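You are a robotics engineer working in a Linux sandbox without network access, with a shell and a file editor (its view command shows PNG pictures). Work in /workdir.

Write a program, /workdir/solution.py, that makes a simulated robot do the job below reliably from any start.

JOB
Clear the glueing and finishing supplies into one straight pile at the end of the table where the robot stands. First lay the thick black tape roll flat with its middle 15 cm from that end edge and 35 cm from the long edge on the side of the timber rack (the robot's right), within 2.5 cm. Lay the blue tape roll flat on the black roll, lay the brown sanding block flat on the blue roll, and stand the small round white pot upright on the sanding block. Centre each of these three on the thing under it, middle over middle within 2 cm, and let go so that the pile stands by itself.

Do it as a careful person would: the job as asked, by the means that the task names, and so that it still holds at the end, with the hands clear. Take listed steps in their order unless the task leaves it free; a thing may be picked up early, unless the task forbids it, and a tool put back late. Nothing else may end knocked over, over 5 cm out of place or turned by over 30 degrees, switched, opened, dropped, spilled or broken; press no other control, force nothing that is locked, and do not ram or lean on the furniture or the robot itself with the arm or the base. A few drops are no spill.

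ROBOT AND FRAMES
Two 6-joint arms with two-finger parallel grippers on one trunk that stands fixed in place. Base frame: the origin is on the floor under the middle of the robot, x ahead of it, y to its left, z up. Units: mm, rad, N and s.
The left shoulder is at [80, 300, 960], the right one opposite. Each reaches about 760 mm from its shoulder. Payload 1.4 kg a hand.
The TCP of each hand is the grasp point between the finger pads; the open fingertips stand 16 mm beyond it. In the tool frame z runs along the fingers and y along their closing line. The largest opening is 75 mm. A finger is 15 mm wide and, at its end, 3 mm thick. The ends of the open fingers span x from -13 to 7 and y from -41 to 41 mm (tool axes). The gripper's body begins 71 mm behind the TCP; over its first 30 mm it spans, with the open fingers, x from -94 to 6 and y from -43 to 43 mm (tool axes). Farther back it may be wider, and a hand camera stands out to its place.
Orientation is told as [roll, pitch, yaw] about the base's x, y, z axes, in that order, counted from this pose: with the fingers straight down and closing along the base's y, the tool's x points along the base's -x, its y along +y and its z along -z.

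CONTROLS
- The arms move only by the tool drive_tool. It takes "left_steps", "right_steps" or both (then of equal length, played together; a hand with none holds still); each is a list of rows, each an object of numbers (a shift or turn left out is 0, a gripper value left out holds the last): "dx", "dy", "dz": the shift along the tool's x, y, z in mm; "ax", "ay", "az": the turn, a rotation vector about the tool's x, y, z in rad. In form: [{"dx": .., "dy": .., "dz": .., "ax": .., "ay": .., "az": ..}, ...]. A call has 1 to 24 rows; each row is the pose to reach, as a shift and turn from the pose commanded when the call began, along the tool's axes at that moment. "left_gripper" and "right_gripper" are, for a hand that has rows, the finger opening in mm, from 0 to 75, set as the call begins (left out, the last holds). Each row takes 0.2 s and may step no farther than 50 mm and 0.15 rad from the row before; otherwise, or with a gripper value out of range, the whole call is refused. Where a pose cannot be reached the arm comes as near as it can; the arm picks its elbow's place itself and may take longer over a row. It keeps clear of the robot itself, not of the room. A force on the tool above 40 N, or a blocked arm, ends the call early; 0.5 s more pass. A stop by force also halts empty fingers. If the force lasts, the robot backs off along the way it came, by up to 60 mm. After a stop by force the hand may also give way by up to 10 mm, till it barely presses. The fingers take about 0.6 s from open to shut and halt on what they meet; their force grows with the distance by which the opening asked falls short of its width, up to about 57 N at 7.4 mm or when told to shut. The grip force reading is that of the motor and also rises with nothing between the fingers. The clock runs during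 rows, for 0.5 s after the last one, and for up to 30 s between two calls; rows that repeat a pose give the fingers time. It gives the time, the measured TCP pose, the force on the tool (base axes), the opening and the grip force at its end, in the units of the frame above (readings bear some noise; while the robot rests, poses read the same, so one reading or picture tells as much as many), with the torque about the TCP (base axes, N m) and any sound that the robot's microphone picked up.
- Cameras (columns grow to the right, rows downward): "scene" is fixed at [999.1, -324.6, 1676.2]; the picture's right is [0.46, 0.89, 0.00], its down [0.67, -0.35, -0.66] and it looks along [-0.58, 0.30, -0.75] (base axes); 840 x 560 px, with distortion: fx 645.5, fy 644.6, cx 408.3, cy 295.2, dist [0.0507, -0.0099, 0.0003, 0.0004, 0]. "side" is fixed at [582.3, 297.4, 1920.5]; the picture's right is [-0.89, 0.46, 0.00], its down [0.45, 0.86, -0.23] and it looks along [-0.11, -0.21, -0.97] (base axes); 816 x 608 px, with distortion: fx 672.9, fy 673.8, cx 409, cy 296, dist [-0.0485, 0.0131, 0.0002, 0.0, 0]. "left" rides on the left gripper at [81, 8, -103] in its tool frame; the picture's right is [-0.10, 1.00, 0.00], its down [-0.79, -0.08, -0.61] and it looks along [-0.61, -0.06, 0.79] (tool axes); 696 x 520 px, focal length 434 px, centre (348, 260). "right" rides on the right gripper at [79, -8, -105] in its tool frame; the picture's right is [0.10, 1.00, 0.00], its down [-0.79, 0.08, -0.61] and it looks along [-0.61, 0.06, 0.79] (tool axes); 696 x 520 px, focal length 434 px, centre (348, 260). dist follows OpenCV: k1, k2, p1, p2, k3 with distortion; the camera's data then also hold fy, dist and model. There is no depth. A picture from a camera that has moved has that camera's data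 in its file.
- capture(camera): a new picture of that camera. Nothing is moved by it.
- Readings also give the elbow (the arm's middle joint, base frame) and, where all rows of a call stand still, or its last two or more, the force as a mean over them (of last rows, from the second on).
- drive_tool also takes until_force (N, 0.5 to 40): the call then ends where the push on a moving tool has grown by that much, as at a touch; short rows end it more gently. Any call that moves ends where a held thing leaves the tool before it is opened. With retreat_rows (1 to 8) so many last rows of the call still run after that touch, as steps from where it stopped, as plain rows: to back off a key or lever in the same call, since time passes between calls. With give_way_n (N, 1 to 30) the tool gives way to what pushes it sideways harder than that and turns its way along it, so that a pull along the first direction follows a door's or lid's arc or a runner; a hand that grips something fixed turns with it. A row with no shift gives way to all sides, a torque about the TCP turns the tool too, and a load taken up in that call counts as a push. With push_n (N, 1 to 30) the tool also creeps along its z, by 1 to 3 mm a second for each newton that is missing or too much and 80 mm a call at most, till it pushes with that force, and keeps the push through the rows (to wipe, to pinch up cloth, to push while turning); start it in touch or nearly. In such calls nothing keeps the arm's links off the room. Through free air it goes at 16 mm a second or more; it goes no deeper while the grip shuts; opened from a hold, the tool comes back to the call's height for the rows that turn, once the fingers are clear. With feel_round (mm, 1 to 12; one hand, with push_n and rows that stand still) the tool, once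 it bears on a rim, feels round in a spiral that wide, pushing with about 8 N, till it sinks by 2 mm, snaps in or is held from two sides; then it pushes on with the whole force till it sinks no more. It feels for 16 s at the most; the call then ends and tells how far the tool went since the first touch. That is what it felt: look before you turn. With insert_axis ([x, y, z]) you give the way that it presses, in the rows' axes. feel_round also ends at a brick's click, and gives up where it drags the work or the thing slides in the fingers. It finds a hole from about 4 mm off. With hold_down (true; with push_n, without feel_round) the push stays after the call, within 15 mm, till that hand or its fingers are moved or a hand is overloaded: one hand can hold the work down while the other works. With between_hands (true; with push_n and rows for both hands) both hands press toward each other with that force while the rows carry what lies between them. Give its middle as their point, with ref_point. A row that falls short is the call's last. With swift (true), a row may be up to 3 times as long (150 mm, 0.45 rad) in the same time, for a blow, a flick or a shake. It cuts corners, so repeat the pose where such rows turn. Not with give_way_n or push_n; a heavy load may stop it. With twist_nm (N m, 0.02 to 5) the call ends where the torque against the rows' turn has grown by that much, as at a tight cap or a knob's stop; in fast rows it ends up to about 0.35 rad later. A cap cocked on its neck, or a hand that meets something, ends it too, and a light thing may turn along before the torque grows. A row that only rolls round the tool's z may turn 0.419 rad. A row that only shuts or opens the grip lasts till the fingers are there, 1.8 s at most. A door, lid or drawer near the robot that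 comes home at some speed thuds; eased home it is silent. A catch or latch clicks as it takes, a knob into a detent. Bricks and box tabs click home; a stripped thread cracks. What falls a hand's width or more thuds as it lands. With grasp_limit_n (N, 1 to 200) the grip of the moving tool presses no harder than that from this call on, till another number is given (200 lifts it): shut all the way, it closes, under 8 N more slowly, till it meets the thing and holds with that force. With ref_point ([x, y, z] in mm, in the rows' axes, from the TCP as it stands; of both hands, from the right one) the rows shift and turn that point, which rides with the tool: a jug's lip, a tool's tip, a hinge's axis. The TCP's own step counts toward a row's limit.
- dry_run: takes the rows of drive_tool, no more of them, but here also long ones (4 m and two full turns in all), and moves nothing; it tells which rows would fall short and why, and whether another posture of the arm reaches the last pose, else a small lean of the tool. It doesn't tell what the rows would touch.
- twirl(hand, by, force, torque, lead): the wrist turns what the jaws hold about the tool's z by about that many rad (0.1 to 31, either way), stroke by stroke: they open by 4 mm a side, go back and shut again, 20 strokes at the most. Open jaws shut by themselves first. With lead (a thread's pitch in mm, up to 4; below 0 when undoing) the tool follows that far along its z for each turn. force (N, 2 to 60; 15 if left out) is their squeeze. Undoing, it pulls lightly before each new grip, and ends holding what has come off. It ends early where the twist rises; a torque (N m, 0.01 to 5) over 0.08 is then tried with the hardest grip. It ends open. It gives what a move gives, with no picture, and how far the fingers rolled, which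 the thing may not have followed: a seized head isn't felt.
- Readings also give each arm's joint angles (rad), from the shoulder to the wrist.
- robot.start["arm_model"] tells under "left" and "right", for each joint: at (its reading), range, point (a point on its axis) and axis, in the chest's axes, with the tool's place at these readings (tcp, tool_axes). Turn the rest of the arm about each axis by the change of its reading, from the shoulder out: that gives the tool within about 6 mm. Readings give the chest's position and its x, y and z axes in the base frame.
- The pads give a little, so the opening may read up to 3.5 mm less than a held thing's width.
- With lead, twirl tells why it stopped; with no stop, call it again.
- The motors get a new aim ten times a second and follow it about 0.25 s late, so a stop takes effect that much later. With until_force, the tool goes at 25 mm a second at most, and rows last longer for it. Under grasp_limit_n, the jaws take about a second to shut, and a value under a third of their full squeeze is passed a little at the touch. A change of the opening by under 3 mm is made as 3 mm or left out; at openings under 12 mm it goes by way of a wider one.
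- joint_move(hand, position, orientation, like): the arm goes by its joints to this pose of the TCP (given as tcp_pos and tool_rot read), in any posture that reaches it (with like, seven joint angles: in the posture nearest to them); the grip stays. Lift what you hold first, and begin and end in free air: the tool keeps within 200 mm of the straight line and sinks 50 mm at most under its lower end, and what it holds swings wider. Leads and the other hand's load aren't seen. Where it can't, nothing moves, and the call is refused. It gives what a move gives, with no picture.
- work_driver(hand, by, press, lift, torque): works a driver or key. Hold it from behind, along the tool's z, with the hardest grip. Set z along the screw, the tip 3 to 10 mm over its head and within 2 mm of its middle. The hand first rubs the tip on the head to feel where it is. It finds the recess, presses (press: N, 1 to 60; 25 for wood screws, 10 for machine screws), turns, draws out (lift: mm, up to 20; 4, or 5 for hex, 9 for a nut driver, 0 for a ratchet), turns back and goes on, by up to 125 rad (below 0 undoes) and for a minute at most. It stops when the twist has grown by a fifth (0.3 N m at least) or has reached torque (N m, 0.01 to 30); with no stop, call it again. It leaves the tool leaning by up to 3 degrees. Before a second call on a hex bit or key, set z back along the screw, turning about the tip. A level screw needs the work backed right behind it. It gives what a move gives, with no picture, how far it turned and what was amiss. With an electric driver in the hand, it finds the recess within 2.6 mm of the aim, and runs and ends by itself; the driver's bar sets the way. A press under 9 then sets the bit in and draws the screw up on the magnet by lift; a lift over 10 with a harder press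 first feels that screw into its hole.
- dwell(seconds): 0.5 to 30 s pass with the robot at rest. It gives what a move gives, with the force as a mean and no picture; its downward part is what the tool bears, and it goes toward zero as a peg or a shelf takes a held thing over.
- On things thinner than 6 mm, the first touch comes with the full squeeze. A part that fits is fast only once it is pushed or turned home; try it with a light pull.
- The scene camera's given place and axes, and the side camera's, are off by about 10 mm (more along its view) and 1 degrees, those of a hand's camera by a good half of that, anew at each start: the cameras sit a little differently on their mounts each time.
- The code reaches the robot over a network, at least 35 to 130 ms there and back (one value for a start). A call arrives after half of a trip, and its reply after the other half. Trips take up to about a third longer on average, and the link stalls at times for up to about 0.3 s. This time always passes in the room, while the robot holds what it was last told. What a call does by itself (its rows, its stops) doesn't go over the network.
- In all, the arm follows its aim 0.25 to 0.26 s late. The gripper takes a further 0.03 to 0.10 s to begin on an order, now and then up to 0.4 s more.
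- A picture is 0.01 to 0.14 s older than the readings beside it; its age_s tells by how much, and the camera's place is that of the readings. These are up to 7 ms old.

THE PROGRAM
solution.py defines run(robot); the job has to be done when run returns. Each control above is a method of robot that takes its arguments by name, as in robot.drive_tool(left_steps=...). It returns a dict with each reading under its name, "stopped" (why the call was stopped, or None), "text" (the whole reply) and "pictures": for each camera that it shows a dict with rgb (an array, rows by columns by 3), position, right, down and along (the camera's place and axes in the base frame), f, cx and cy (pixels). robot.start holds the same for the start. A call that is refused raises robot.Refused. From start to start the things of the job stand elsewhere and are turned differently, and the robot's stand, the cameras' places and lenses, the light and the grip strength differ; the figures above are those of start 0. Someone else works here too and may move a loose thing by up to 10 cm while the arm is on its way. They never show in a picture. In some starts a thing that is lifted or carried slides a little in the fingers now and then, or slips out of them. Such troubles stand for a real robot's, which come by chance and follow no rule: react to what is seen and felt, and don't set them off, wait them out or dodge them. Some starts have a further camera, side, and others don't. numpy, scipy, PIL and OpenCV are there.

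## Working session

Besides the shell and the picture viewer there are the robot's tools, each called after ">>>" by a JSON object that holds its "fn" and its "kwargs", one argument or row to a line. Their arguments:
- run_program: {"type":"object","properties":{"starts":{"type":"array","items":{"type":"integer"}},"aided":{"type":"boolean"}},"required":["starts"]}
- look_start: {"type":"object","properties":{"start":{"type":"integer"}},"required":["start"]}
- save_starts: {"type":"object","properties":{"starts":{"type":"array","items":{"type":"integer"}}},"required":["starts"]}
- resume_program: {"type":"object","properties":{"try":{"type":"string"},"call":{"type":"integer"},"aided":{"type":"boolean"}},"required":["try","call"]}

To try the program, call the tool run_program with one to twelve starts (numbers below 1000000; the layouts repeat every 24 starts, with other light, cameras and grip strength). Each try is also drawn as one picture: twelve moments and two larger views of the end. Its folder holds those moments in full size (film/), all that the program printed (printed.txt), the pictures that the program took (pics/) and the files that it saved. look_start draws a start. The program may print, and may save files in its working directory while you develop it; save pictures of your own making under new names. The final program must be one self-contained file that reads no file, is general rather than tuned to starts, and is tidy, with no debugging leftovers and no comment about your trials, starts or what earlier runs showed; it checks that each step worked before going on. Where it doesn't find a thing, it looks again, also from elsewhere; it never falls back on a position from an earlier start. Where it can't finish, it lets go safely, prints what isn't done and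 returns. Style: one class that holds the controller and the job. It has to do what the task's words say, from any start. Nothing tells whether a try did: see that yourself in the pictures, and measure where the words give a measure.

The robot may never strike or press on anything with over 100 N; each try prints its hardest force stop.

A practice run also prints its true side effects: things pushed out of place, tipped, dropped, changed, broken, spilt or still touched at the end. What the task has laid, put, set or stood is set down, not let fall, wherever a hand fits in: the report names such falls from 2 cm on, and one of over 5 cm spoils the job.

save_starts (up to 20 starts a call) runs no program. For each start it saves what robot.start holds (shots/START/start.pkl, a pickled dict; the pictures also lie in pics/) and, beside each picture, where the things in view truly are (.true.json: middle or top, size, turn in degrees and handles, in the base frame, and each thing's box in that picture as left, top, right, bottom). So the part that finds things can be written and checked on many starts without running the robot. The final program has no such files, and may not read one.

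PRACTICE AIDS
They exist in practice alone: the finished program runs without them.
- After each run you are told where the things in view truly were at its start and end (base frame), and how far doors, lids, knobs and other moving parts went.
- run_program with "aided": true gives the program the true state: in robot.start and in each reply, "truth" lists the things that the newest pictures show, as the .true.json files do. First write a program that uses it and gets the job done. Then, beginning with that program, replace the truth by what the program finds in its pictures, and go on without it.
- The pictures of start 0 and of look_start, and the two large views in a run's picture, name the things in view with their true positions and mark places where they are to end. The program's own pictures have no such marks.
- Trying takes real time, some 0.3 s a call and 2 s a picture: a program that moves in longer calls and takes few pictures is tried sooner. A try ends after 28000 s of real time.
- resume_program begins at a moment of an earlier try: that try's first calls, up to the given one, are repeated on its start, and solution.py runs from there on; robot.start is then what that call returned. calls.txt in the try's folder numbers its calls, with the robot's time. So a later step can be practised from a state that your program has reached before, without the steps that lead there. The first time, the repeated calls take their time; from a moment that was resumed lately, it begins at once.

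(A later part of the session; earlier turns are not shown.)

```bash
cd /workdir/dev && cat p4_job.py
```

```text
# ---------------------------------------------------------------- the job

class PileJob:
    """Looks at the table, moves the first thing that is not in its place, and repeats until the pile stands."""

    def __init__(self, robot):
        self.robot, self.readings = robot, dict(robot.start)
        self.things, self.table, self.drill, self.wood = {}, None, None, {}
        self.fixed = {name: camera_pose(picture) for name, picture in robot.start["pictures"].items()
                      if name not in HANDS}
        chest = np.array(robot.start["chest position"])
        self.hands = {name: Record(name=name, arm=arm_dimensions(robot.start["arm_model"][name], chest), mount=None,
                                   lean=np.eye(3), shift=np.zeros(3), at_rest=None, at_work=None,
                                   travelled=0.0, load=None)
                      for name in HANDS}

    # ------------------------------------------------------------ arms

    def pose(self, hand):
        """Where the tool truly is: its reading, corrected by what its camera saw last."""
        read = Rotation.from_euler("xyz", self.readings[hand.name + "_tool_rot"]).as_matrix() @ TOOL_DOWN
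        return pose_of(self.readings[hand.name + "_tcp_pos"] + hand.shift, hand.lean @ read)

    def gap(self, hand):
        return self.readings[hand.name + "_finger_gap"]

    def is_at(self, hand, pose, distance):
        now = self.pose(hand)
        return length(pose.position - now.position) + 150 * angle_between(pose.axes, now.axes) < distance

    def drive(self, hand, rows, gap=None, **options):
        """Sends rows of shifts and turns; tells whether they ran to their end."""
        options[hand.name + "_steps"] = [dict(zip(("dx", "dy", "dz", "ax", "ay", "az"), map(float, row)))
                                         for row in rows]
        if gap is not None:
            options[hand.name + "_gripper"] = float(gap)
        self.readings.update(self.robot.drive_tool(**options))
        hand.travelled += length(rows[-1, :3]) + 200 * length(rows[-1, 3:])
        return not self.readings["stopped"]

    def follow(self, hand, way, speed, **options):
        """Moves the tool through one or more poses, easing in and out, as far as one call goes."""
        now = self.pose(hand)
        rows = np.c_[(way.position.reshape(-1, 3) - now.position) @ hand.lean.T @ now.axes,
                     turn_vector(now.axes.T @ way.axes.reshape(-1, 3, 3))]
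        rows = np.vstack([np.zeros(6), rows])
        steps = np.diff(rows, axis=0)
        time = np.r_[0, np.cumsum(np.maximum(length(steps[:, :3]) / speed, length(steps[:, 3:]) / min(speed / 200, 0.42)))]
        total = min(time[-1], 4.2)
        share = np.linspace(0, 1, int(total / 0.2) + 3)[1:]
        marks = total * (share - 0.07 * np.sin(2 * np.pi * share))
        return self.drive(hand, np.transpose([np.interp(marks, time, column) for column in rows.T]), **options)

    def set_fingers(self, hand, gap):
        self.drive(hand, np.zeros((6, 6)), gap)

    def rise(self, hand, height):
        """Draws the tool up and back along the way in, first straight up to take out the joints' friction."""
        now = self.pose(hand)
        goal = raised(now, height)
        self.follow(hand, pose_of(np.array([now.position, goal.position]) + SLACK * UP, [now.axes, goal.axes]), 40)
        for _ in range(2):
            short = goal.position[2] - self.pose(hand).position[2]
            if short > 6:
                self.follow(hand, raised(self.pose(hand), short + 3), 40)

    def head_for(self, hand, goal, gap=None):
        """One call's worth of the way round everything to a pose; tells whether nothing stopped it."""
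        points, load = hand_points(max(self.gap(hand), gap or 0)), hand.load
        if load:
            points = np.vstack([points, load.position + filled(vertices(load.name, 16)) @ load.axes.T])
        way = route(hand, self.pose(hand), goal, points, self.obstacles(*self.loads()), self.table)
        return self.follow(hand, way, 45 if load else 130, gap=gap)

    def travel(self, hand, goal, gap=None):
        """Takes an empty hand to a pose; tells whether it got there."""
        for _ in range(4):
            if self.is_at(hand, goal, 20) or not self.head_for(hand, goal, gap):
                break
        return self.is_at(hand, goal, 40)

    def rest_pose(self, hand, outlook=0.0):
        """Drawn back and high, with the camera on the table; `outlook` turns it further towards the middle."""
        inward = -np.sign(hand.arm.base[1]) * (12 * DEG + outlook)
        return pose_of(hand.arm.base * [1, 1, 0] + 270 * level(inward / 2) + (TABLE_TOP + 190) * UP,
                       tool_axes(inward, 24 * DEG))

    def draw_back(self, outlook=0.0):
        for hand in self.hands.values():
            hand.lean, hand.shift = hand.at_rest or (hand.lean, hand.shift)
            if not any(self.travel(hand, self.rest_pose(hand, outlook), 75) for _ in range(2)):
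                raise RuntimeError(f"the {hand.name} arm is blocked")

    # ------------------------------------------------------------ seeing

    def calibrate(self, hand, picture):
        """Finds where the hand's camera truly sits, from the fingers in its picture; returns its given place."""
        tool, camera = self.pose(hand), camera_pose(picture)
        given = pose_of((camera.position - tool.position) @ tool.axes, tool.axes.T @ camera.axes)
        view = view_of(picture, given)
        if calibrate_on_fingers(view, self.gap(hand)):
            hand.mount = pose_of(view.position, view.axes)
        return given

    def capture(self, camera):
        picture = self.robot.capture(camera=camera)["pictures"][camera]
        own = self.hands.get(camera)
        view = view_of(picture, carried_by(self.pose(own), own.mount) if own else self.fixed[camera])
        view.camera, view.hand = camera, own
        for hand in self.hands.values():
            tool, gap = self.pose(hand), self.gap(hand)
            _, centres, radii = posture(hand.arm, tool.position[None], tool.axes[None])
            parts = [tool.position + part @ tool.axes.T for part in finger_parts(gap) + [palm_part(gap)]]
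            mask_out(view, parts, centres[0], radii * (hand is not own))
        if self.wood.get(camera) is None:
            self.wood[camera] = table_tone(view)
        if self.wood[camera] is None:
            raise RuntimeError(f"the {camera} camera does not show the table")
        view.like = likeness(view, self.wood[camera])
        return view

    def loads(self):
        return {hand.load.name: hand for hand in self.hands.values() if hand.load}

    def obstacles(self, *besides):
        return [thing for name, thing in self.things.items() if name not in besides] + [self.drill] * bool(self.drill)

    def is_covered(self, name):
        return any(rests_on(other, self.things[name]) for other in self.things.values()
                   if other.name not in self.loads())

    def loose_camera(self, view):
        """A camera as an unknown; a hand's camera takes the load along."""
        if not view.hand:
            return loose([view], 14, DEG, view.position)
        load = [self.things[name] for name, hand in self.loads().items() if hand is view.hand]
        return loose([view] + load, 6 * view.doubt, 2 * DEG * view.doubt, self.pose(view.hand).position)

    def align(self, view):
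        """Corrects a hand's pose until the resting things lie on their edges in its picture."""
        hand, resting = view.hand, [thing for thing in self.things.values() if thing.name not in self.loads()]
        best, most = view, -1
        for doubt in (min(0.4 + hand.travelled / 200, 1.2), 1.2, 2.5):
            self.adopt(view)
            trial = Record(**{**vars(view), "doubt": doubt})
            fit(trial, resting, self.loose_camera(trial), self.obstacles(), 20 + 40 * doubt)
            agreement = self.agreement([trial], resting)
            if agreement > most + 0.15:
                best, most = trial, agreement
            if most > 0.6:
                break
        vars(view).update(vars(best))
        self.adopt(view)
        hand.travelled = 0

    def follow_load(self, view):
        """Finds out from a hand's picture whether its load has slid or turned in the fingers."""
        hand, tool = view.hand, self.pose(view.hand)
        others = self.obstacles(hand.load.name)
        best = match(view, self.things[hand.load.name], 3, others)
        best.merit += 0.06
        for drop, angle in SLIDES:
            if best.merit > 0.85:
                break
            slid = pose_of(tool.position - drop * UP, tool.axes @ turn([0, angle * DEG, 0]))
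            result = track(view, carried_by(slid, hand.load), 6, 4 * DEG, others)
            load = seen_from(tool, result.thing)
            creep = length(load.position @ load.axes - hand.load.position @ hand.load.axes)
            result.merit -= 0.004 * (creep + angle_between(load.axes, hand.load.axes) / DEG)
            best = max(best, result, key=lambda pairs: pairs.merit)
        if best.good:
            hand.load, self.things[hand.load.name] = seen_from(tool, best.thing), Record(**vars(best.thing))

    def sighting_near(self, view, name):
        """The match of a thing about where it was last seen, or None."""
        known, others = self.things[name], self.obstacles(name)
        result = match(view, known, 3, others)
        if result.support < 0.8 and result.seen > 0.15:
            result = track(view, known, 8, 3 * DEG, others)
            if not (result.good or name in self.loads() or self.is_covered(name)):
                return locate(view, name, grid(known.position, 36, 6, (-10, 0, 10)), 3 * DEG, others)
        return result if result.good else None

    def sightings(self, views, name):
        """A thing's matches in the pictures. If it should show but is found nowhere, it is forgotten."""
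        if name not in self.things:
            return self.sightings_within(views, name, np.zeros(3), np.inf)
        known = self.things[name]
        found = [self.sighting_near(view, name) for view in views if not (view.hand and name in self.loads())]
        found = [result for result in found if result]
        if found or name in self.loads() or self.is_covered(name):
            return found
        shows = max(match(view, known, 3, self.obstacles()).seen for view in views) > 0.33
        found = self.sightings_within(views, name, known.position, 140)
        if shows and not found:
            del self.things[name]
        return found

    def sightings_within(self, views, name, centre, radius):
        """Searches the table and the tops of the others for a thing, and keeps the matches that agree best."""
        others, best, most = self.obstacles(name), [], 0.4
        places = grid((630, 0, TABLE_TOP), (250, 520), 8)
        if self.table:
            places = np.vstack([places[distance_to(self.table, places) < 1]] + [
                grid(top_of(other), 48, 8) for other in self.obstacles(name, *self.loads()) if other.name != DRILL])
        places = places[length((places - centre)[:, :2]) < radius]
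        found = [locate(view, name, places, 3 * DEG if view.hand or self.table else DEG, others) for view in views]
        for leader in filter(None, found):
            agree = [bool(result) and length(result.thing.position - leader.thing.position) < 60 for result in found]
            merit = sum(result.merit if agrees else -0.5 * match(view, leader.thing, 3, others).seen
                        for view, result, agrees in zip(views, found, agree)) - 0.1 * bool(leader.view.hand)
            if merit > most:
                best, most = [result for result, agrees in zip(found, agree) if agrees], merit
                self.things[name] = Record(**vars(leader.thing))
        return best

    def settle(self, thing):
        """Takes a thing to lie flat on the table or on the thing under it."""
        heights = [TABLE_TOP] + [top_of(other)[2] for other in self.obstacles(thing.name, *self.loads())
                                 if other.name != DRILL and self.table and gap_between(thing, other) < 0]
        height = min(heights, key=lambda z: abs(z - thing.position[2]))
        thing.position, thing.axes = np.array([*middle(thing)[:2], height]), turn(heading_of(thing.axes) * UP)

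    def agreement(self, views, things):
        """The share of the things' visible outlines that lies on edges."""
        matches = [match(view, thing, 3, self.obstacles()) for view in views for thing in things]
        return np.average([pairs.support for pairs in matches] + [1], weights=[pairs.seen for pairs in matches] + [0.2])

    def observe(self, cameras):
        """Takes pictures and fits the hands and the things to all of them."""
        views = [self.capture(camera) for camera in cameras]
        for view in views:
            if view.hand and view.hand.load:
                self.adopt(view)
                self.follow_load(view)
            if view.hand:
                self.align(view)
        before = {name: middle(thing) for name, thing in self.things.items()}
        found = {name: self.sightings(views, name) for name in ORDER[::-1]}
        seen = [self.things[name] for name in ORDER if found[name]]
        matches = [pinned(result, thing) for thing in seen for result in found[thing.name]]
        resting = [thing for thing in seen if thing.name not in self.loads()]
        unknowns = [self.loose_camera(view) for view in views if view.hand or not self.table]
        for thing in resting:
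            self.settle(thing)
            moved = max(length(middle(result.thing) - before.get(thing.name, np.inf)) for result in found[thing.name])
            unknowns.append(sliding(thing, min(2 + moved, 30) if self.table else 30))
        if seen:
            self.bundle(views, matches, seen, unknowns)
        for thing in resting if self.table else ():
            flat, agreement = Record(**vars(thing)), self.agreement(views, [thing])
            if agreement < 0.6 and not self.is_covered(thing.name):
                self.bundle(views, matches, [thing], [loose([thing], 25, 15 * DEG, middle(thing))])
                if self.agreement(views, [thing]) < agreement + 0.2:
                    vars(thing).update(vars(flat))
        return views

    def bundle(self, views, matches, things, unknowns):
        """Fits the unknowns together, first to the given matches and then to new ones of the things."""
        for tolerance in (60, 15, 4):
            adjust(matches, unknowns, tolerance, 2)
        for span in (6, 3):
            matches = [match(view, thing, span, self.obstacles()) for view in views for thing in things]
            adjust([pairs for pairs in matches if len(pairs.points) >= 10], unknowns, 0.7 * span, 2)
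        for view in views:
            self.adopt(view)

    def adopt(self, view):
        """Keeps a fitted camera pose: a fixed one as it is, a hand's as a correction to its readings."""
< truncated lines 272-331 >
... """The things from the first one on that is not in its place."""
        for count, name in enumerate(ORDER):
            if not self.table or name not in self.things or name in self.loads():
                return ORDER[count:]
            off = self.things[name].position - self.place_of(name).position
            if length(off[:2]) > tolerance or abs(off[2]) > 5 or tilt_of(self.things[name]) > 5 * DEG:
                return ORDER[count:]
        return ()

    def cheapest(self, hand, thing, holds, headings, cost, keep):
        """The move with the cheapest hold and heading; with `keep`, those near the hand's pose are preferred."""
        poses, now = tool_poses(holds, thing, headings), self.pose(hand)
        change = length(poses.position - now.position + 40 * UP) / 120 + angle_between(poses.axes, now.axes) / 0.7
        cost = cost + holds.cost[:, None]
        hold, heading = np.unravel_index((cost + bool(keep) * change).argmin(), cost.shape)
        return Record(name=thing.name, hand=hand, cost=cost[hold, heading], heading=headings[heading],
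                      hold=chosen(holds, [hold]), grip=holds.grip)

    def plan_carry(self, thing, target, obstacles, keep=None):
        """The cheapest way to lift a thing to a target, with either hand or with the hand `keep`."""
        holds, moves = holds_for(thing.name), []
        headings = wrap(heading_of(thing.axes) + np.array([0, np.pi])) if thing.name == BLOCK else HEADINGS
        for hand in [keep] if keep else self.hands.values():
            cost = effort(hand, tool_poses(holds, thing, headings), holds.grip, thing, obstacles)
            cost += effort(hand, tool_poses(holds, target, HEADINGS), holds.grip, target, obstacles).min(1)[:, None]
            moves.append(self.cheapest(hand, thing, holds, headings, cost, keep))
        return Record(**vars(min(moves, key=lambda move: move.cost)), target=target)

    def plan_drag(self, thing, target, obstacles, keep=None):
        """The cheapest way to draw a roll nearer, counting the carry to its target that is to follow."""
        hooks, best = hooks_for(thing.name), Record(cost=np.inf)
        poses = tool_poses(hooks, thing, HEADINGS)
        around = [other for other in obstacles if other.name != thing.name]
        lasting = [other for other in around if other.name not in ORDER[ORDER.index(thing.name):]]
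        for hand in [keep] if keep else self.hands.values():
            cost = 2 + effort(hand, poses, HOOK, thing, obstacles)
            for pull in (20, 40, 60, 80):
                ways = -pull * level(HEADINGS)
                room = np.min([distance_to(other, thing.position + ways + 12 * UP) for other in around], 0)
                cost = cost + np.exp((SHAPES[thing.name].radius + 6 - room) / 4)
                cost = cost + strain(hand, pose_of(poses.position + ways, poses.axes), hand_points(0), around) / 4
                move = self.cheapest(hand, thing, hooks, HEADINGS, cost, keep)
                move.pull = -pull * level(move.heading)
                if move.cost < min(best.cost, TOO_HARD):
                    after = self.plan_carry(body(thing.name, thing.position + move.pull), target, lasting)
                    move.cost += min(after.cost, 6 - pull / 40)
                    best = min(best, move, key=lambda option: option.cost)
        return Record(**vars(best), target=target)

    def plan(self, thing, target, obstacles):
        """The first move in bringing a thing to a target: a carry, or a drag for a roll that lies too far out."""
        move = self.plan_carry(thing, target, obstacles)
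        if move.cost > 2 * EASY and SHAPES[thing.name].core and self.plan_carry(thing, target, []).cost > EASY:
            move = min(move, self.plan_drag(thing, target, obstacles), key=lambda option: option.cost)
        return move

    def free_spots(self, name):
        """Places on the table where a thing is clear of the edges, of the others and of the pile's place."""
        spots = grid((160, 350, 0), (90, 400), 45)
        spots = self.table.position + spots[spots[:, :2].min(1) >= 70] @ self.table.axes.T
        taken = self.obstacles(name) + [self.place_of(BLACK)]
        room = np.min([distance_to(other, spots + 12 * UP) for other in taken], 0)
        return [body(name, spot) for spot in spots[room > SHAPES[name].radius + 22]]

    def shift_aside(self, name, then, bound=np.inf):
        """The best move of a thing to a free spot, counting the move of `then` to its place that is to follow."""
        best, thing = Record(cost=bound, hand=None), self.things[name]
        for spot in self.free_spots(name):
            move = self.plan_carry(thing, spot, self.obstacles())
            move.cost += 1 + length(spot.position - thing.position) / 400
            if then and move.cost < best.cost:
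                spot.axes = turn(bearing_of(spot.position - move.hand.arm.base) * UP)
                move.cost += self.plan(spot if then == name else self.things[then], self.place_of(then),
                                       self.obstacles(name) + [spot]).cost
            if move.cost < best.cost:
                best = move
        return best

    def next_move(self, name):
        """The move that brings a thing to its place, or one that prepares for it."""
        thing, target = self.things[name], self.place_of(name)
        later = [self.things[other] for other in ORDER[ORDER.index(name) + 1:]]
        in_the_way = [other for other in later if rests_on(other, thing)
                      or gap_between(other, target) < 8 and top_of(other)[2] > target.position[2] + 2]
        if in_the_way:
            in_the_way += [other for other in later if any(rests_on(other, below) for below in in_the_way)]
            return self.shift_aside(max(in_the_way, key=lambda other: other.position[2]).name, None)
        best = self.plan(thing, target, self.obstacles())
        for other in [thing] + later:
            if best.cost > EASY and (other is thing or
                                     self.plan(thing, target, self.obstacles(other.name)).cost + 1.5 < best.cost):
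                move = self.shift_aside(other.name, name, best.cost)
                best = move if move.hand else best
        return best

    # ------------------------------------------------------------ handling

    def grip_pose(self, move, height=0.0):
        """The tool's pose for a move's hold on the thing as last seen, or a height above it on the way in."""
        thing = self.things[move.name]
        heading = move.heading + (wrap(heading_of(thing.axes) - move.heading, np.pi) if move.name == BLOCK else 0)
        return raised(chosen(tool_poses(move.hold, thing, np.array([heading])), (0, 0)), height)

    def hover(self, move):
        """Brings the hand over a thing and plans anew by what it sees there; returns the move or None."""
        hand, name, height = move.hand, move.name, move.grip.depth + HOVER
        planner = self.plan_drag if move.grip is HOOK else self.plan_carry
        for _ in range(4):
            expected, cost = self.things[name].position.copy(), move.cost
            if not (self.travel(hand, self.grip_pose(move, height), move.grip.opening) and self.sees(hand, name)):
                break
            hand.at_work = hand.lean, hand.shift
            move = planner(self.things[name], move.target, self.obstacles(), hand)
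            if move.cost > TOO_HARD or move.cost > cost + EASY and length(self.things[name].position - expected) > 15:
                break
            if self.is_at(hand, self.grip_pose(move, height), 35):
                return move
        return None

    def reach_in(self, move):
        """Lowers the fingers to their hold in two steps, each checked by sight; tells if they are there."""
        hand, name, grip = move.hand, move.name, move.grip
        for height, tolerance, touch in ((grip.depth + 10, 14, {}), (0, 6, {"until_force": 18})):
            for attempt in range(4):
                aim = self.grip_pose(move, height)
                self.follow(hand, aim, 40, gap=grip.opening, **touch)
                if not self.sees(hand, name) or length(self.grip_pose(move, height).position - aim.position) > 15:
                    return False
                off = self.grip_pose(move, height).position - self.pose(hand).position
                if abs(off @ aim.axes[:, 1]) < grip.play + attempt / 2 and length(off) < tolerance + 2 * attempt:
                    break
            else:
                return False
        return True

    def drag(self, move):
        """Draws the hooked roll along the table."""
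        aim, thing = self.grip_pose(move), self.things[move.name]
        self.follow(move.hand, pose_of(aim.position + move.pull - 3 * UP, aim.axes), 25, until_force=20)
        thing.position = thing.position + (self.pose(move.hand).position - aim.position) * [1, 1, 0]

    def pick(self, move):
        """Shuts the fingers on the thing between them and lifts it a little; tells if it is in the hand."""
        hand = move.hand
        self.set_fingers(hand, 0)
        hand.load = seen_from(self.pose(hand), self.things[move.name])
        if self.still_holds(hand):
            self.rise(hand, HOVER)
        return bool(hand.load)

    def put_pose(self, hand, target):
        """The cheapest tool pose that holds the load about level on a target, and its cost."""
        load, now = hand.load, self.pose(hand)
        tilts = np.array([0, -2, 2, -4, 4, -8, 8, -13, 13]) * DEG
        axes = turn(-tilts[:, None] * [0, 1, 0]) @ turn(-heading_of(load.axes.T) * UP) @ load.axes.T
        lifts = SHAPES[load.name].radius * abs(np.sin(tilts))[:, None] * UP
        poses = tool_poses(pose_of(lifts - axes @ load.position, axes), target, HEADINGS)
        cost = effort(hand, poses, SHAPES[load.name], target, self.obstacles()) + (tilts[:, None] / (4 * DEG)) ** 2
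        change = angle_between(poses.axes, now.axes) / (15 * DEG) * (length(poses.position - now.position).min() < 60)
        best = np.unravel_index((cost + change).argmin(), cost.shape)
        return chosen(poses, best), cost[best]

    def put(self, hand, target, below=()):
        """Carries the load to a target, or onto the things `below`, and sets it down; tells if it stands there."""
        name, pushes = hand.load.name, 0
        for attempt in range(24):
            if not self.still_holds(hand) or not self.sees(hand, name, *below):
                break
            if below:
                if self.undone(1.4 * IN_PLACE)[0] != name:
                    break
                target = self.place_of(name)
            aim, cost = self.put_pose(hand, target)
            off = length((self.things[name].position - target.position)[:2])
            off = max(off, (tilt_of(self.things[name]) - tilt_of(carried_by(aim, hand.load))) / DEG)
            room, allowed = lowest(self.things[name]) - target.position[2], min(3 + attempt / 3, 7)
            if off < allowed + 3.5 and room < 0.5 + 2.5 * pushes:
                return True
            if cost > TOO_HARD:
                break
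            if off < allowed + 2 * bool(pushes) and room < 15:
                self.follow(hand, pose_of(aim.position - 4 * UP, aim.axes), 20, until_force=12)
                pushes += 1
                continue
            pushes = 0
            if room < 4 and off < 30:
                self.rise(hand, 10)
            elif self.is_at(hand, raised(aim, HOVER), 35):
                self.follow(hand, pose_of(aim.position + 8 * UP, aim.axes), 35)
            else:
                self.head_for(hand, raised(aim, HOVER))
        return False

    def put_aside(self, hand):
        """Sets the load down on the nearest free spot that suits."""
        here = self.things[hand.load.name].position
        spots = self.free_spots(hand.load.name)
        spots.sort(key=lambda spot: self.put_pose(hand, spot)[1] + length(spot.position - here) / 150)
        for spot in spots[:2]:
            if not hand.load or self.put(hand, spot):
                return
        if hand.load:
            now = self.pose(hand)
            self.follow(hand, pose_of(now.position - (now.position[2] - TABLE_TOP) * UP, now.axes), 35, until_force=12)

    def let_go(self, hand, grip):
        """Frees the fingers and draws them out of the thing."""
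        self.set_fingers(hand, grip.opening)
        if hand.load:
            thing, hand.load = self.things[hand.load.name], None
            self.settle(thing)
        self.rise(hand, grip.depth + HOVER)

    def carry_out(self, move):
        """Tries one move, and leaves the hand empty and clear. The next survey tells what came of it."""
        hand, name = move.hand, move.name
        to_place = name in self.undone()[:1] and length(move.target.position - self.place_of(name).position) < 1
        below = ORDER[:ORDER.index(name)] if to_place else ()
        move = self.hover(move)
        if not move:
            return
        if self.reach_in(move):
            if move.grip is HOOK:
                self.drag(move)
            elif self.pick(move) and not self.put(hand, move.target, below) and hand.load:
                self.put_aside(hand)
        self.let_go(hand, move.grip)

    # ------------------------------------------------------------ the whole

    def prepare(self):
        """Lifts the hands over the table and finds where their cameras sit."""
        for hand in self.hands.values():
            given = self.calibrate(hand, self.robot.start["pictures"][hand.name])
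            now, rest = self.pose(hand), self.rest_pose(hand)
            above = [min(now.position[0], rest.position[0]), now.position[1], TABLE_TOP + 110]
            self.follow(hand, pose_of([above, rest.position], [now.axes, rest.axes]), 130, gap=75)
            if not hand.mount:
                self.calibrate(hand, self.robot.capture(camera=hand.name)["pictures"][hand.name])
            hand.mount = hand.mount or given

    def build(self):
        self.prepare()
        for _ in range(MOST_MOVES):
            self.survey()
            if not self.undone():
                return
            move = self.next_move(self.undone()[0])
            if move.cost > TOO_HARD:
                raise RuntimeError(f"no safe way to move the {self.undone()[0]}")
            self.carry_out(move)
        self.survey()

    def give_up(self):
        """Sets down whatever is held and draws the hands back."""
        for name, hand in self.loads().items():
            self.put_aside(hand)
            self.let_go(hand, SHAPES[name])
        self.draw_back()

    def work(self):
        for stage in (self.build, self.give_up):
            try:
                stage()
                break
            except Exception as trouble:
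                print(f"Cannot go on: {trouble}.")
        left = self.undone()
        print("Not done: placing the " + ", the ".join(left) + "." if left else "The pile stands.")


def run(robot):
    PileJob(robot).work()
```

```bash
cd /workdir/dev && sed -n 268,335p p4_job.py; cat t5.py lib.py suffix.py
```

```text
            self.adopt(view)

    def adopt(self, view):
        """Keeps a fitted camera pose: a fixed one as it is, a hand's as a correction to its readings."""
        hand = view.hand
        if not hand:
            self.fixed[view.camera] = pose_of(view.position, view.axes)
            return
        before, axes = self.pose(hand), view.axes @ hand.mount.axes.T
        hand.lean = squared(axes @ before.axes.T @ hand.lean)
        hand.shift = hand.shift + view.position - axes @ hand.mount.position - before.position
        if hand.load:
            vars(self.things[hand.load.name]).update(vars(carried_by(self.pose(hand), hand.load)))

    def sees(self, hand, *names):
        """Looks, again if the hand's picture fits badly; tells whether the named things are still known."""
        for _ in range(2):
            if self.agreement(self.observe([hand.name, *self.fixed])[:1], self.things.values()) > 0.45:
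                break
        return all(name in self.things for name in names)

    def still_holds(self, hand):
        """Tells by the fingers' gap whether the load is still there."""
        low, high = SHAPES[hand.load.name].held
        if not low <= self.gap(hand) <= high:
            print(f"The {hand.load.name} slipped out of the fingers.")
            del self.things[hand.load.name]
            hand.load = None
        return bool(hand.load)

    def survey(self):
        """Draws both hands back and finds everything, looking again from elsewhere for what is missing."""
        for outlook in (0, 22 * DEG, -15 * DEG):
            self.draw_back(outlook)
            if not self.things:
                self.observe(self.fixed)
            views = self.observe([*self.fixed, *HANDS])
            if not self.table and self.things:
                self.find_room(views)
            if self.table and len(self.things) == len(ORDER):
                return
        missing = [name for name in ORDER if name not in self.things] + ["table's corner"] * (not self.table)
        raise RuntimeError("not found: " + ", ".join(missing))

    def find_room(self, views):
        """Finds the table's corner and the drill, and with them fixes the cameras' places."""
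        table = locate_table(views)
        if table:
            things = [*self.things.values(), table]
            self.bundle(views, [], things, [*map(self.loose_camera, views), *(sliding(thing, 30) for thing in things)])
            self.table, self.drill = table, locate_drill(views)
            for hand in self.hands.values():
                hand.at_rest = hand.lean, hand.shift

    # ------------------------------------------------------------ deciding

    def place_of(self, name):
        """Where a thing belongs, as things stand."""
        if name == BLACK:
            return body(name, self.table.position + self.table.axes @ (FROM_END_EDGE, FROM_LONG_EDGE, 0))
        return body(name, top_of(self.things[ORDER[ORDER.index(name) - 1]]))

    def undone(self, tolerance=IN_PLACE):
        """The things from the first one on that is not in its place."""
        for count, name in enumerate(ORDER):
            if not self.table or name not in self.things or name in self.loads():
                return ORDER[count:]
            off = self.things[name].position - self.place_of(name).position
from lib import *
np.set_printoptions(precision=0,suppress=True)
def job_for(s):
    d,T=load(s); j=PileJob(Record(start=d)); j.table=T[TABLE]; j.drill=T[DRILL]; j.things={n:T[n] for n in ORDER}; return j
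def show(m): return '%s %s c%.1f p%.0f h%.0f %s'%(m.name.split()[0],m.hand.name[0],m.cost,np.arcsin(m.hold.axes[0,0,2])/DEG,m.heading/DEG,m.target.position[:2])
if __name__=='__main__':
  for s in range(24):
    if s==7: continue
    j=job_for(s); line='%2d'%s; t=time.time()
    for k in range(9):
        n=(j.undone() or [None])[0]
        if not n: break
        m=j.next_move(n); line+=' | '+show(m); j.things[m.name]=m.target
    print(line,'%.0fs'%(time.time()-t),flush=True)
import pickle,sys,json,glob,os,time
for _f in sorted(glob.glob('/workdir/dev/p[0-4]_*.py')): exec(compile(open(_f).read(),_f,'exec'))
NAMES={BLACK:'duct tape',BLUE:'masking tape',BLOCK:'sanding block',POT:'glue pot'}
STARTS=sorted(int(p.split('/')[-2]) for p in glob.glob('/workdir/shots/*/start.pkl'))
def load(s):
    d=pickle.load(open(f'/workdir/shots/{s}/start.pkl','rb')); th={}
    for f in glob.glob(f'/workdir/shots/{s}/pics/*.true.json'):
        for t in json.load(open(f))['things']: th[t['name']]=t
    return d,truth_bodies(th)
def truth_bodies(th):
    T={n:body(n,[*th[m]['centre'][:2],th[m]['foot_top_z'][0]],th[m]['yaw']*DEG*(n==BLOCK)) for n,m in NAMES.items() if m in th}
    if 'number 5 battery pack' in th: b=th['number 5 battery pack']; T[DRILL]=body(DRILL,[*b['centre'][:2],900],b['yaw']*DEG)
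    if 'near table end' in th: e=th['near table end']['top']; T[TABLE]=body(TABLE,[e[0]-140,e[1]-450,900])
    return T
def toolpose(d,h): return pose_of(d[h+'_tcp_pos'],Rotation.from_euler('xyz',d[h+'_tool_rot']).as_matrix()@TOOL_DOWN)
def campose(p): return pose_of(p['position'],np.array([p['right'],p['down'],p['along']]).T)
def fixedview(d,c):
    p=d['pictures'][c]; v=view_of(p,campose(p))
    for h in HANDS:
        t=toolpose(d,h); arm=arm_dimensions(d['arm_model'][h],np.array(d['chest position']))
        _,B,r=posture(arm,t.position[None],t.axes[None])
        mask_out(v,[t.position+q@t.axes.T for q in finger_parts(75)+[palm_part(75)]],B[0],r)
    v.like=likeness(v,table_tone(v)); return v
def draw(v,ms,k=1):
    im=np.clip(v.rgb*(0.6+0.4*v.free[...,None]),0,255).astype(np.uint8)
    im=cv2.resize(im,None,fx=k,fy=k,interpolation=cv2.INTER_CUBIC)
    for m in ms:
        if m is None: continue
        for p in m.edges: cv2.circle(im,tuple(((p+.5)*k).astype(int).tolist()),1,(0,255,0),-1)
        pts=outline(v,m.thing)[0]
        for p in project(v,m.thing.position+pts@m.thing.axes.T)[0]: cv2.circle(im,tuple(((p+.5)*k).astype(int).tolist()),1,(255,0,0),-1)
    return im[:,:,::-1].copy()


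# ================================================================ development only
import pickle as _pickle, time as _time, traceback as _traceback, copy as _copy
_NAMES = {BLACK: 'duct tape', BLUE: 'masking tape', BLOCK: 'sanding block', POT: 'glue pot'}
_SHORT = {BLACK: 'black', BLUE: 'blue', BLOCK: 'block', POT: 'pot'}
np.set_printoptions(precision=1, suppress=True, linewidth=200)
import builtins as _b
_LOG = []; _EV = []


def print(*a):
    line = ' '.join(str(x) for x in a); _LOG.append(line)
    if not line.startswith(' '): _EV.append(line)


class _Spy:
    def __init__(s, robot):
        s.r = robot; s.Refused = robot.Refused; s.start = dict(robot.start); s.truth = {}; s.n = 0; s.shots = []; s.log = []
        if NO_SIDE:
            s.start['pictures'] = {k: v for k, v in s.start['pictures'].items() if k != 'side'}
        s.take(robot.start)
    def take(s, rep):
        for t in rep.get('truth') or []: s.truth[t['name']] = t
        return rep
    def capture(s, camera):
        s.n += 1; rep = s.take(s.r.capture(camera=camera))
        s.shots.append((s.n, camera, {k: v for k, v in rep['pictures'][camera].items() if k != 'rgb'})); return rep
    def drive_tool(s, **a):
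        s.n += 1; rep = s.take(s.r.drive_tool(**a)); h = 'left' if 'left_steps' in a else 'right'
        rows = a[h + '_steps']; s.log.append((s.n, a, {k: v for k, v in rep.items() if k not in ('text', 'truth', 'pictures')}))
        extra = [l for l in rep['text'].split('\n') if not l.startswith(('left', 'right', 'chest', 'clock', 'truth'))]
        print('  #%d %s n=%d d=%.0f %s -> %s F%s gap %.1f %.0fN t=%.0f %s %s' % (s.n, h, len(rows), np.linalg.norm([rows[-1][k] for k in ('dx', 'dy', 'dz')]),
              {k: v for k, v in a.items() if not k.endswith('steps')}, np.array(rep[h + '_tcp_pos']), np.array(rep[h + '_ft_force']), rep[h + '_finger_gap'], rep[h + '_finger_force'], rep['clock'], (rep['stopped'] or '')[:90], ' | '.join(e for e in extra if e != rep['stopped'])[:200]))
        return rep


class _Job(PileJob):
    dumps = []
    def observe(s, cameras):
        names = ORDER
        state = _copy.deepcopy({k: v for k, v in vars(s).items() if k != 'robot'})
        state['readings'] = {k: v for k, v in state['readings'].items() if k not in ('pictures', 'truth', 'text')}
        s.robot.shots = []; t = _time.process_time()
        views = super().observe(cameras)
        s.dumps.append(dict(state=state, cameras=list(cameras), names=list(names), shots=s.robot.shots, truth=_copy.deepcopy(s.robot.truth)))
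        line = ' obs%d #%d' % (len(s.dumps) - 1, s.robot.n)
        for v in views:
            if v.hand: line += ' %s lean%s shift%s' % (v.camera[0], turn_vector(v.hand.lean) / DEG, v.hand.shift)
        print(line, 'cpu %.1f' % (_time.process_time() - t))
        for n in names:
            if n not in s.things: print('     %s LOST' % _SHORT[n], s.robot.truth.get(_NAMES[n], '')); continue
            th = s.things[n]; line = '     %s %s tilt %.1f' % (_SHORT[n], middle(th), np.arccos(min(1, th.axes[2, 2])) / DEG)
            tr = s.robot.truth.get(_NAMES[n])
            if tr: line += ' ERR%s truetilt %s' % (middle(th) - tr['centre'], tr.get('tilt'))
            if n in s.loads():
                l = s.loads()[n].load; line += ' inhand%s' % middle(l)
            print(line, ' '.join('%s %.2f/%.2f' % (v.camera[:2], m.support, m.seen) for v in views for m in [match(v, th, 3, s.obstacles())]))
        return views
    def find_room(s, views):
        super().find_room(views); tr = s.robot.truth
        print(' table', s.table and (s.table.position, round(heading_of(s.table.axes) / DEG, 1)), 'near table end' in tr and np.array(tr['near table end']['top']) - [140, 450, 0],
              'drill', s.drill and (s.drill.position, round(heading_of(s.drill.axes) / DEG)), tr.get('number 5 battery pack', {}).get('centre'), '')
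    def next_move(s, name):
        t = _time.process_time(); m = super().next_move(name)
        if getattr(m, 'hand', None): print('MOVE for', _SHORT[name], ':', _SHORT[m.name] + '-drag' * (m.grip is HOOK), m.hand.name, '->', m.target.position, 'cost %.1f' % m.cost, 'hold', m.hold.position, 'pitch %.0f heading %.0f' % (np.arcsin(m.hold.axes[0, 0, 2]) / DEG, m.heading / DEG), 'cpu %.1f' % (_time.process_time() - t))
        return m
    def hover(s, move):
        r = super().hover(move); print('HOVER', r and 'cost %.1f pitch %.0f heading %.0f' % (r.cost, np.arcsin(r.hold.axes[0, 0, 2]) / DEG, r.heading / DEG)); return r
    def reach_in(s, move):
        r = super().reach_in(move); print('REACH', r); return r
    def pick(s, move):
        r = super().pick(move); print('PICK', r); return r
    def build(s):
        try: super().build()
        except Exception: print(_traceback.format_exc()[-600:]); raise
    def put(s, *a, **k):
        r = super().put(*a, **k); print('PUT', r); return r


def run(robot):
    spy = _Spy(robot); job = _Job(spy); _LOG.clear(); _EV.clear(); _Job.dumps = []
    try:
        job.work()
    except Exception:
        print(_traceback.format_exc())
    finally:
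        _pickle.dump(dict(dumps=job.dumps, log=spy.log), open('dump.pkl', 'wb'))
        open('log.txt', 'w').write('\n'.join(_LOG) + '\n')
        short = [' '.join(e.split()[4:6]) + ' c' + e.split('cost ')[1].split()[0] if e.startswith('MOVE') else e for e in _EV if not e.endswith('True') and not e.startswith('HOVER cost')]
        _b.print('; '.join(short))
```

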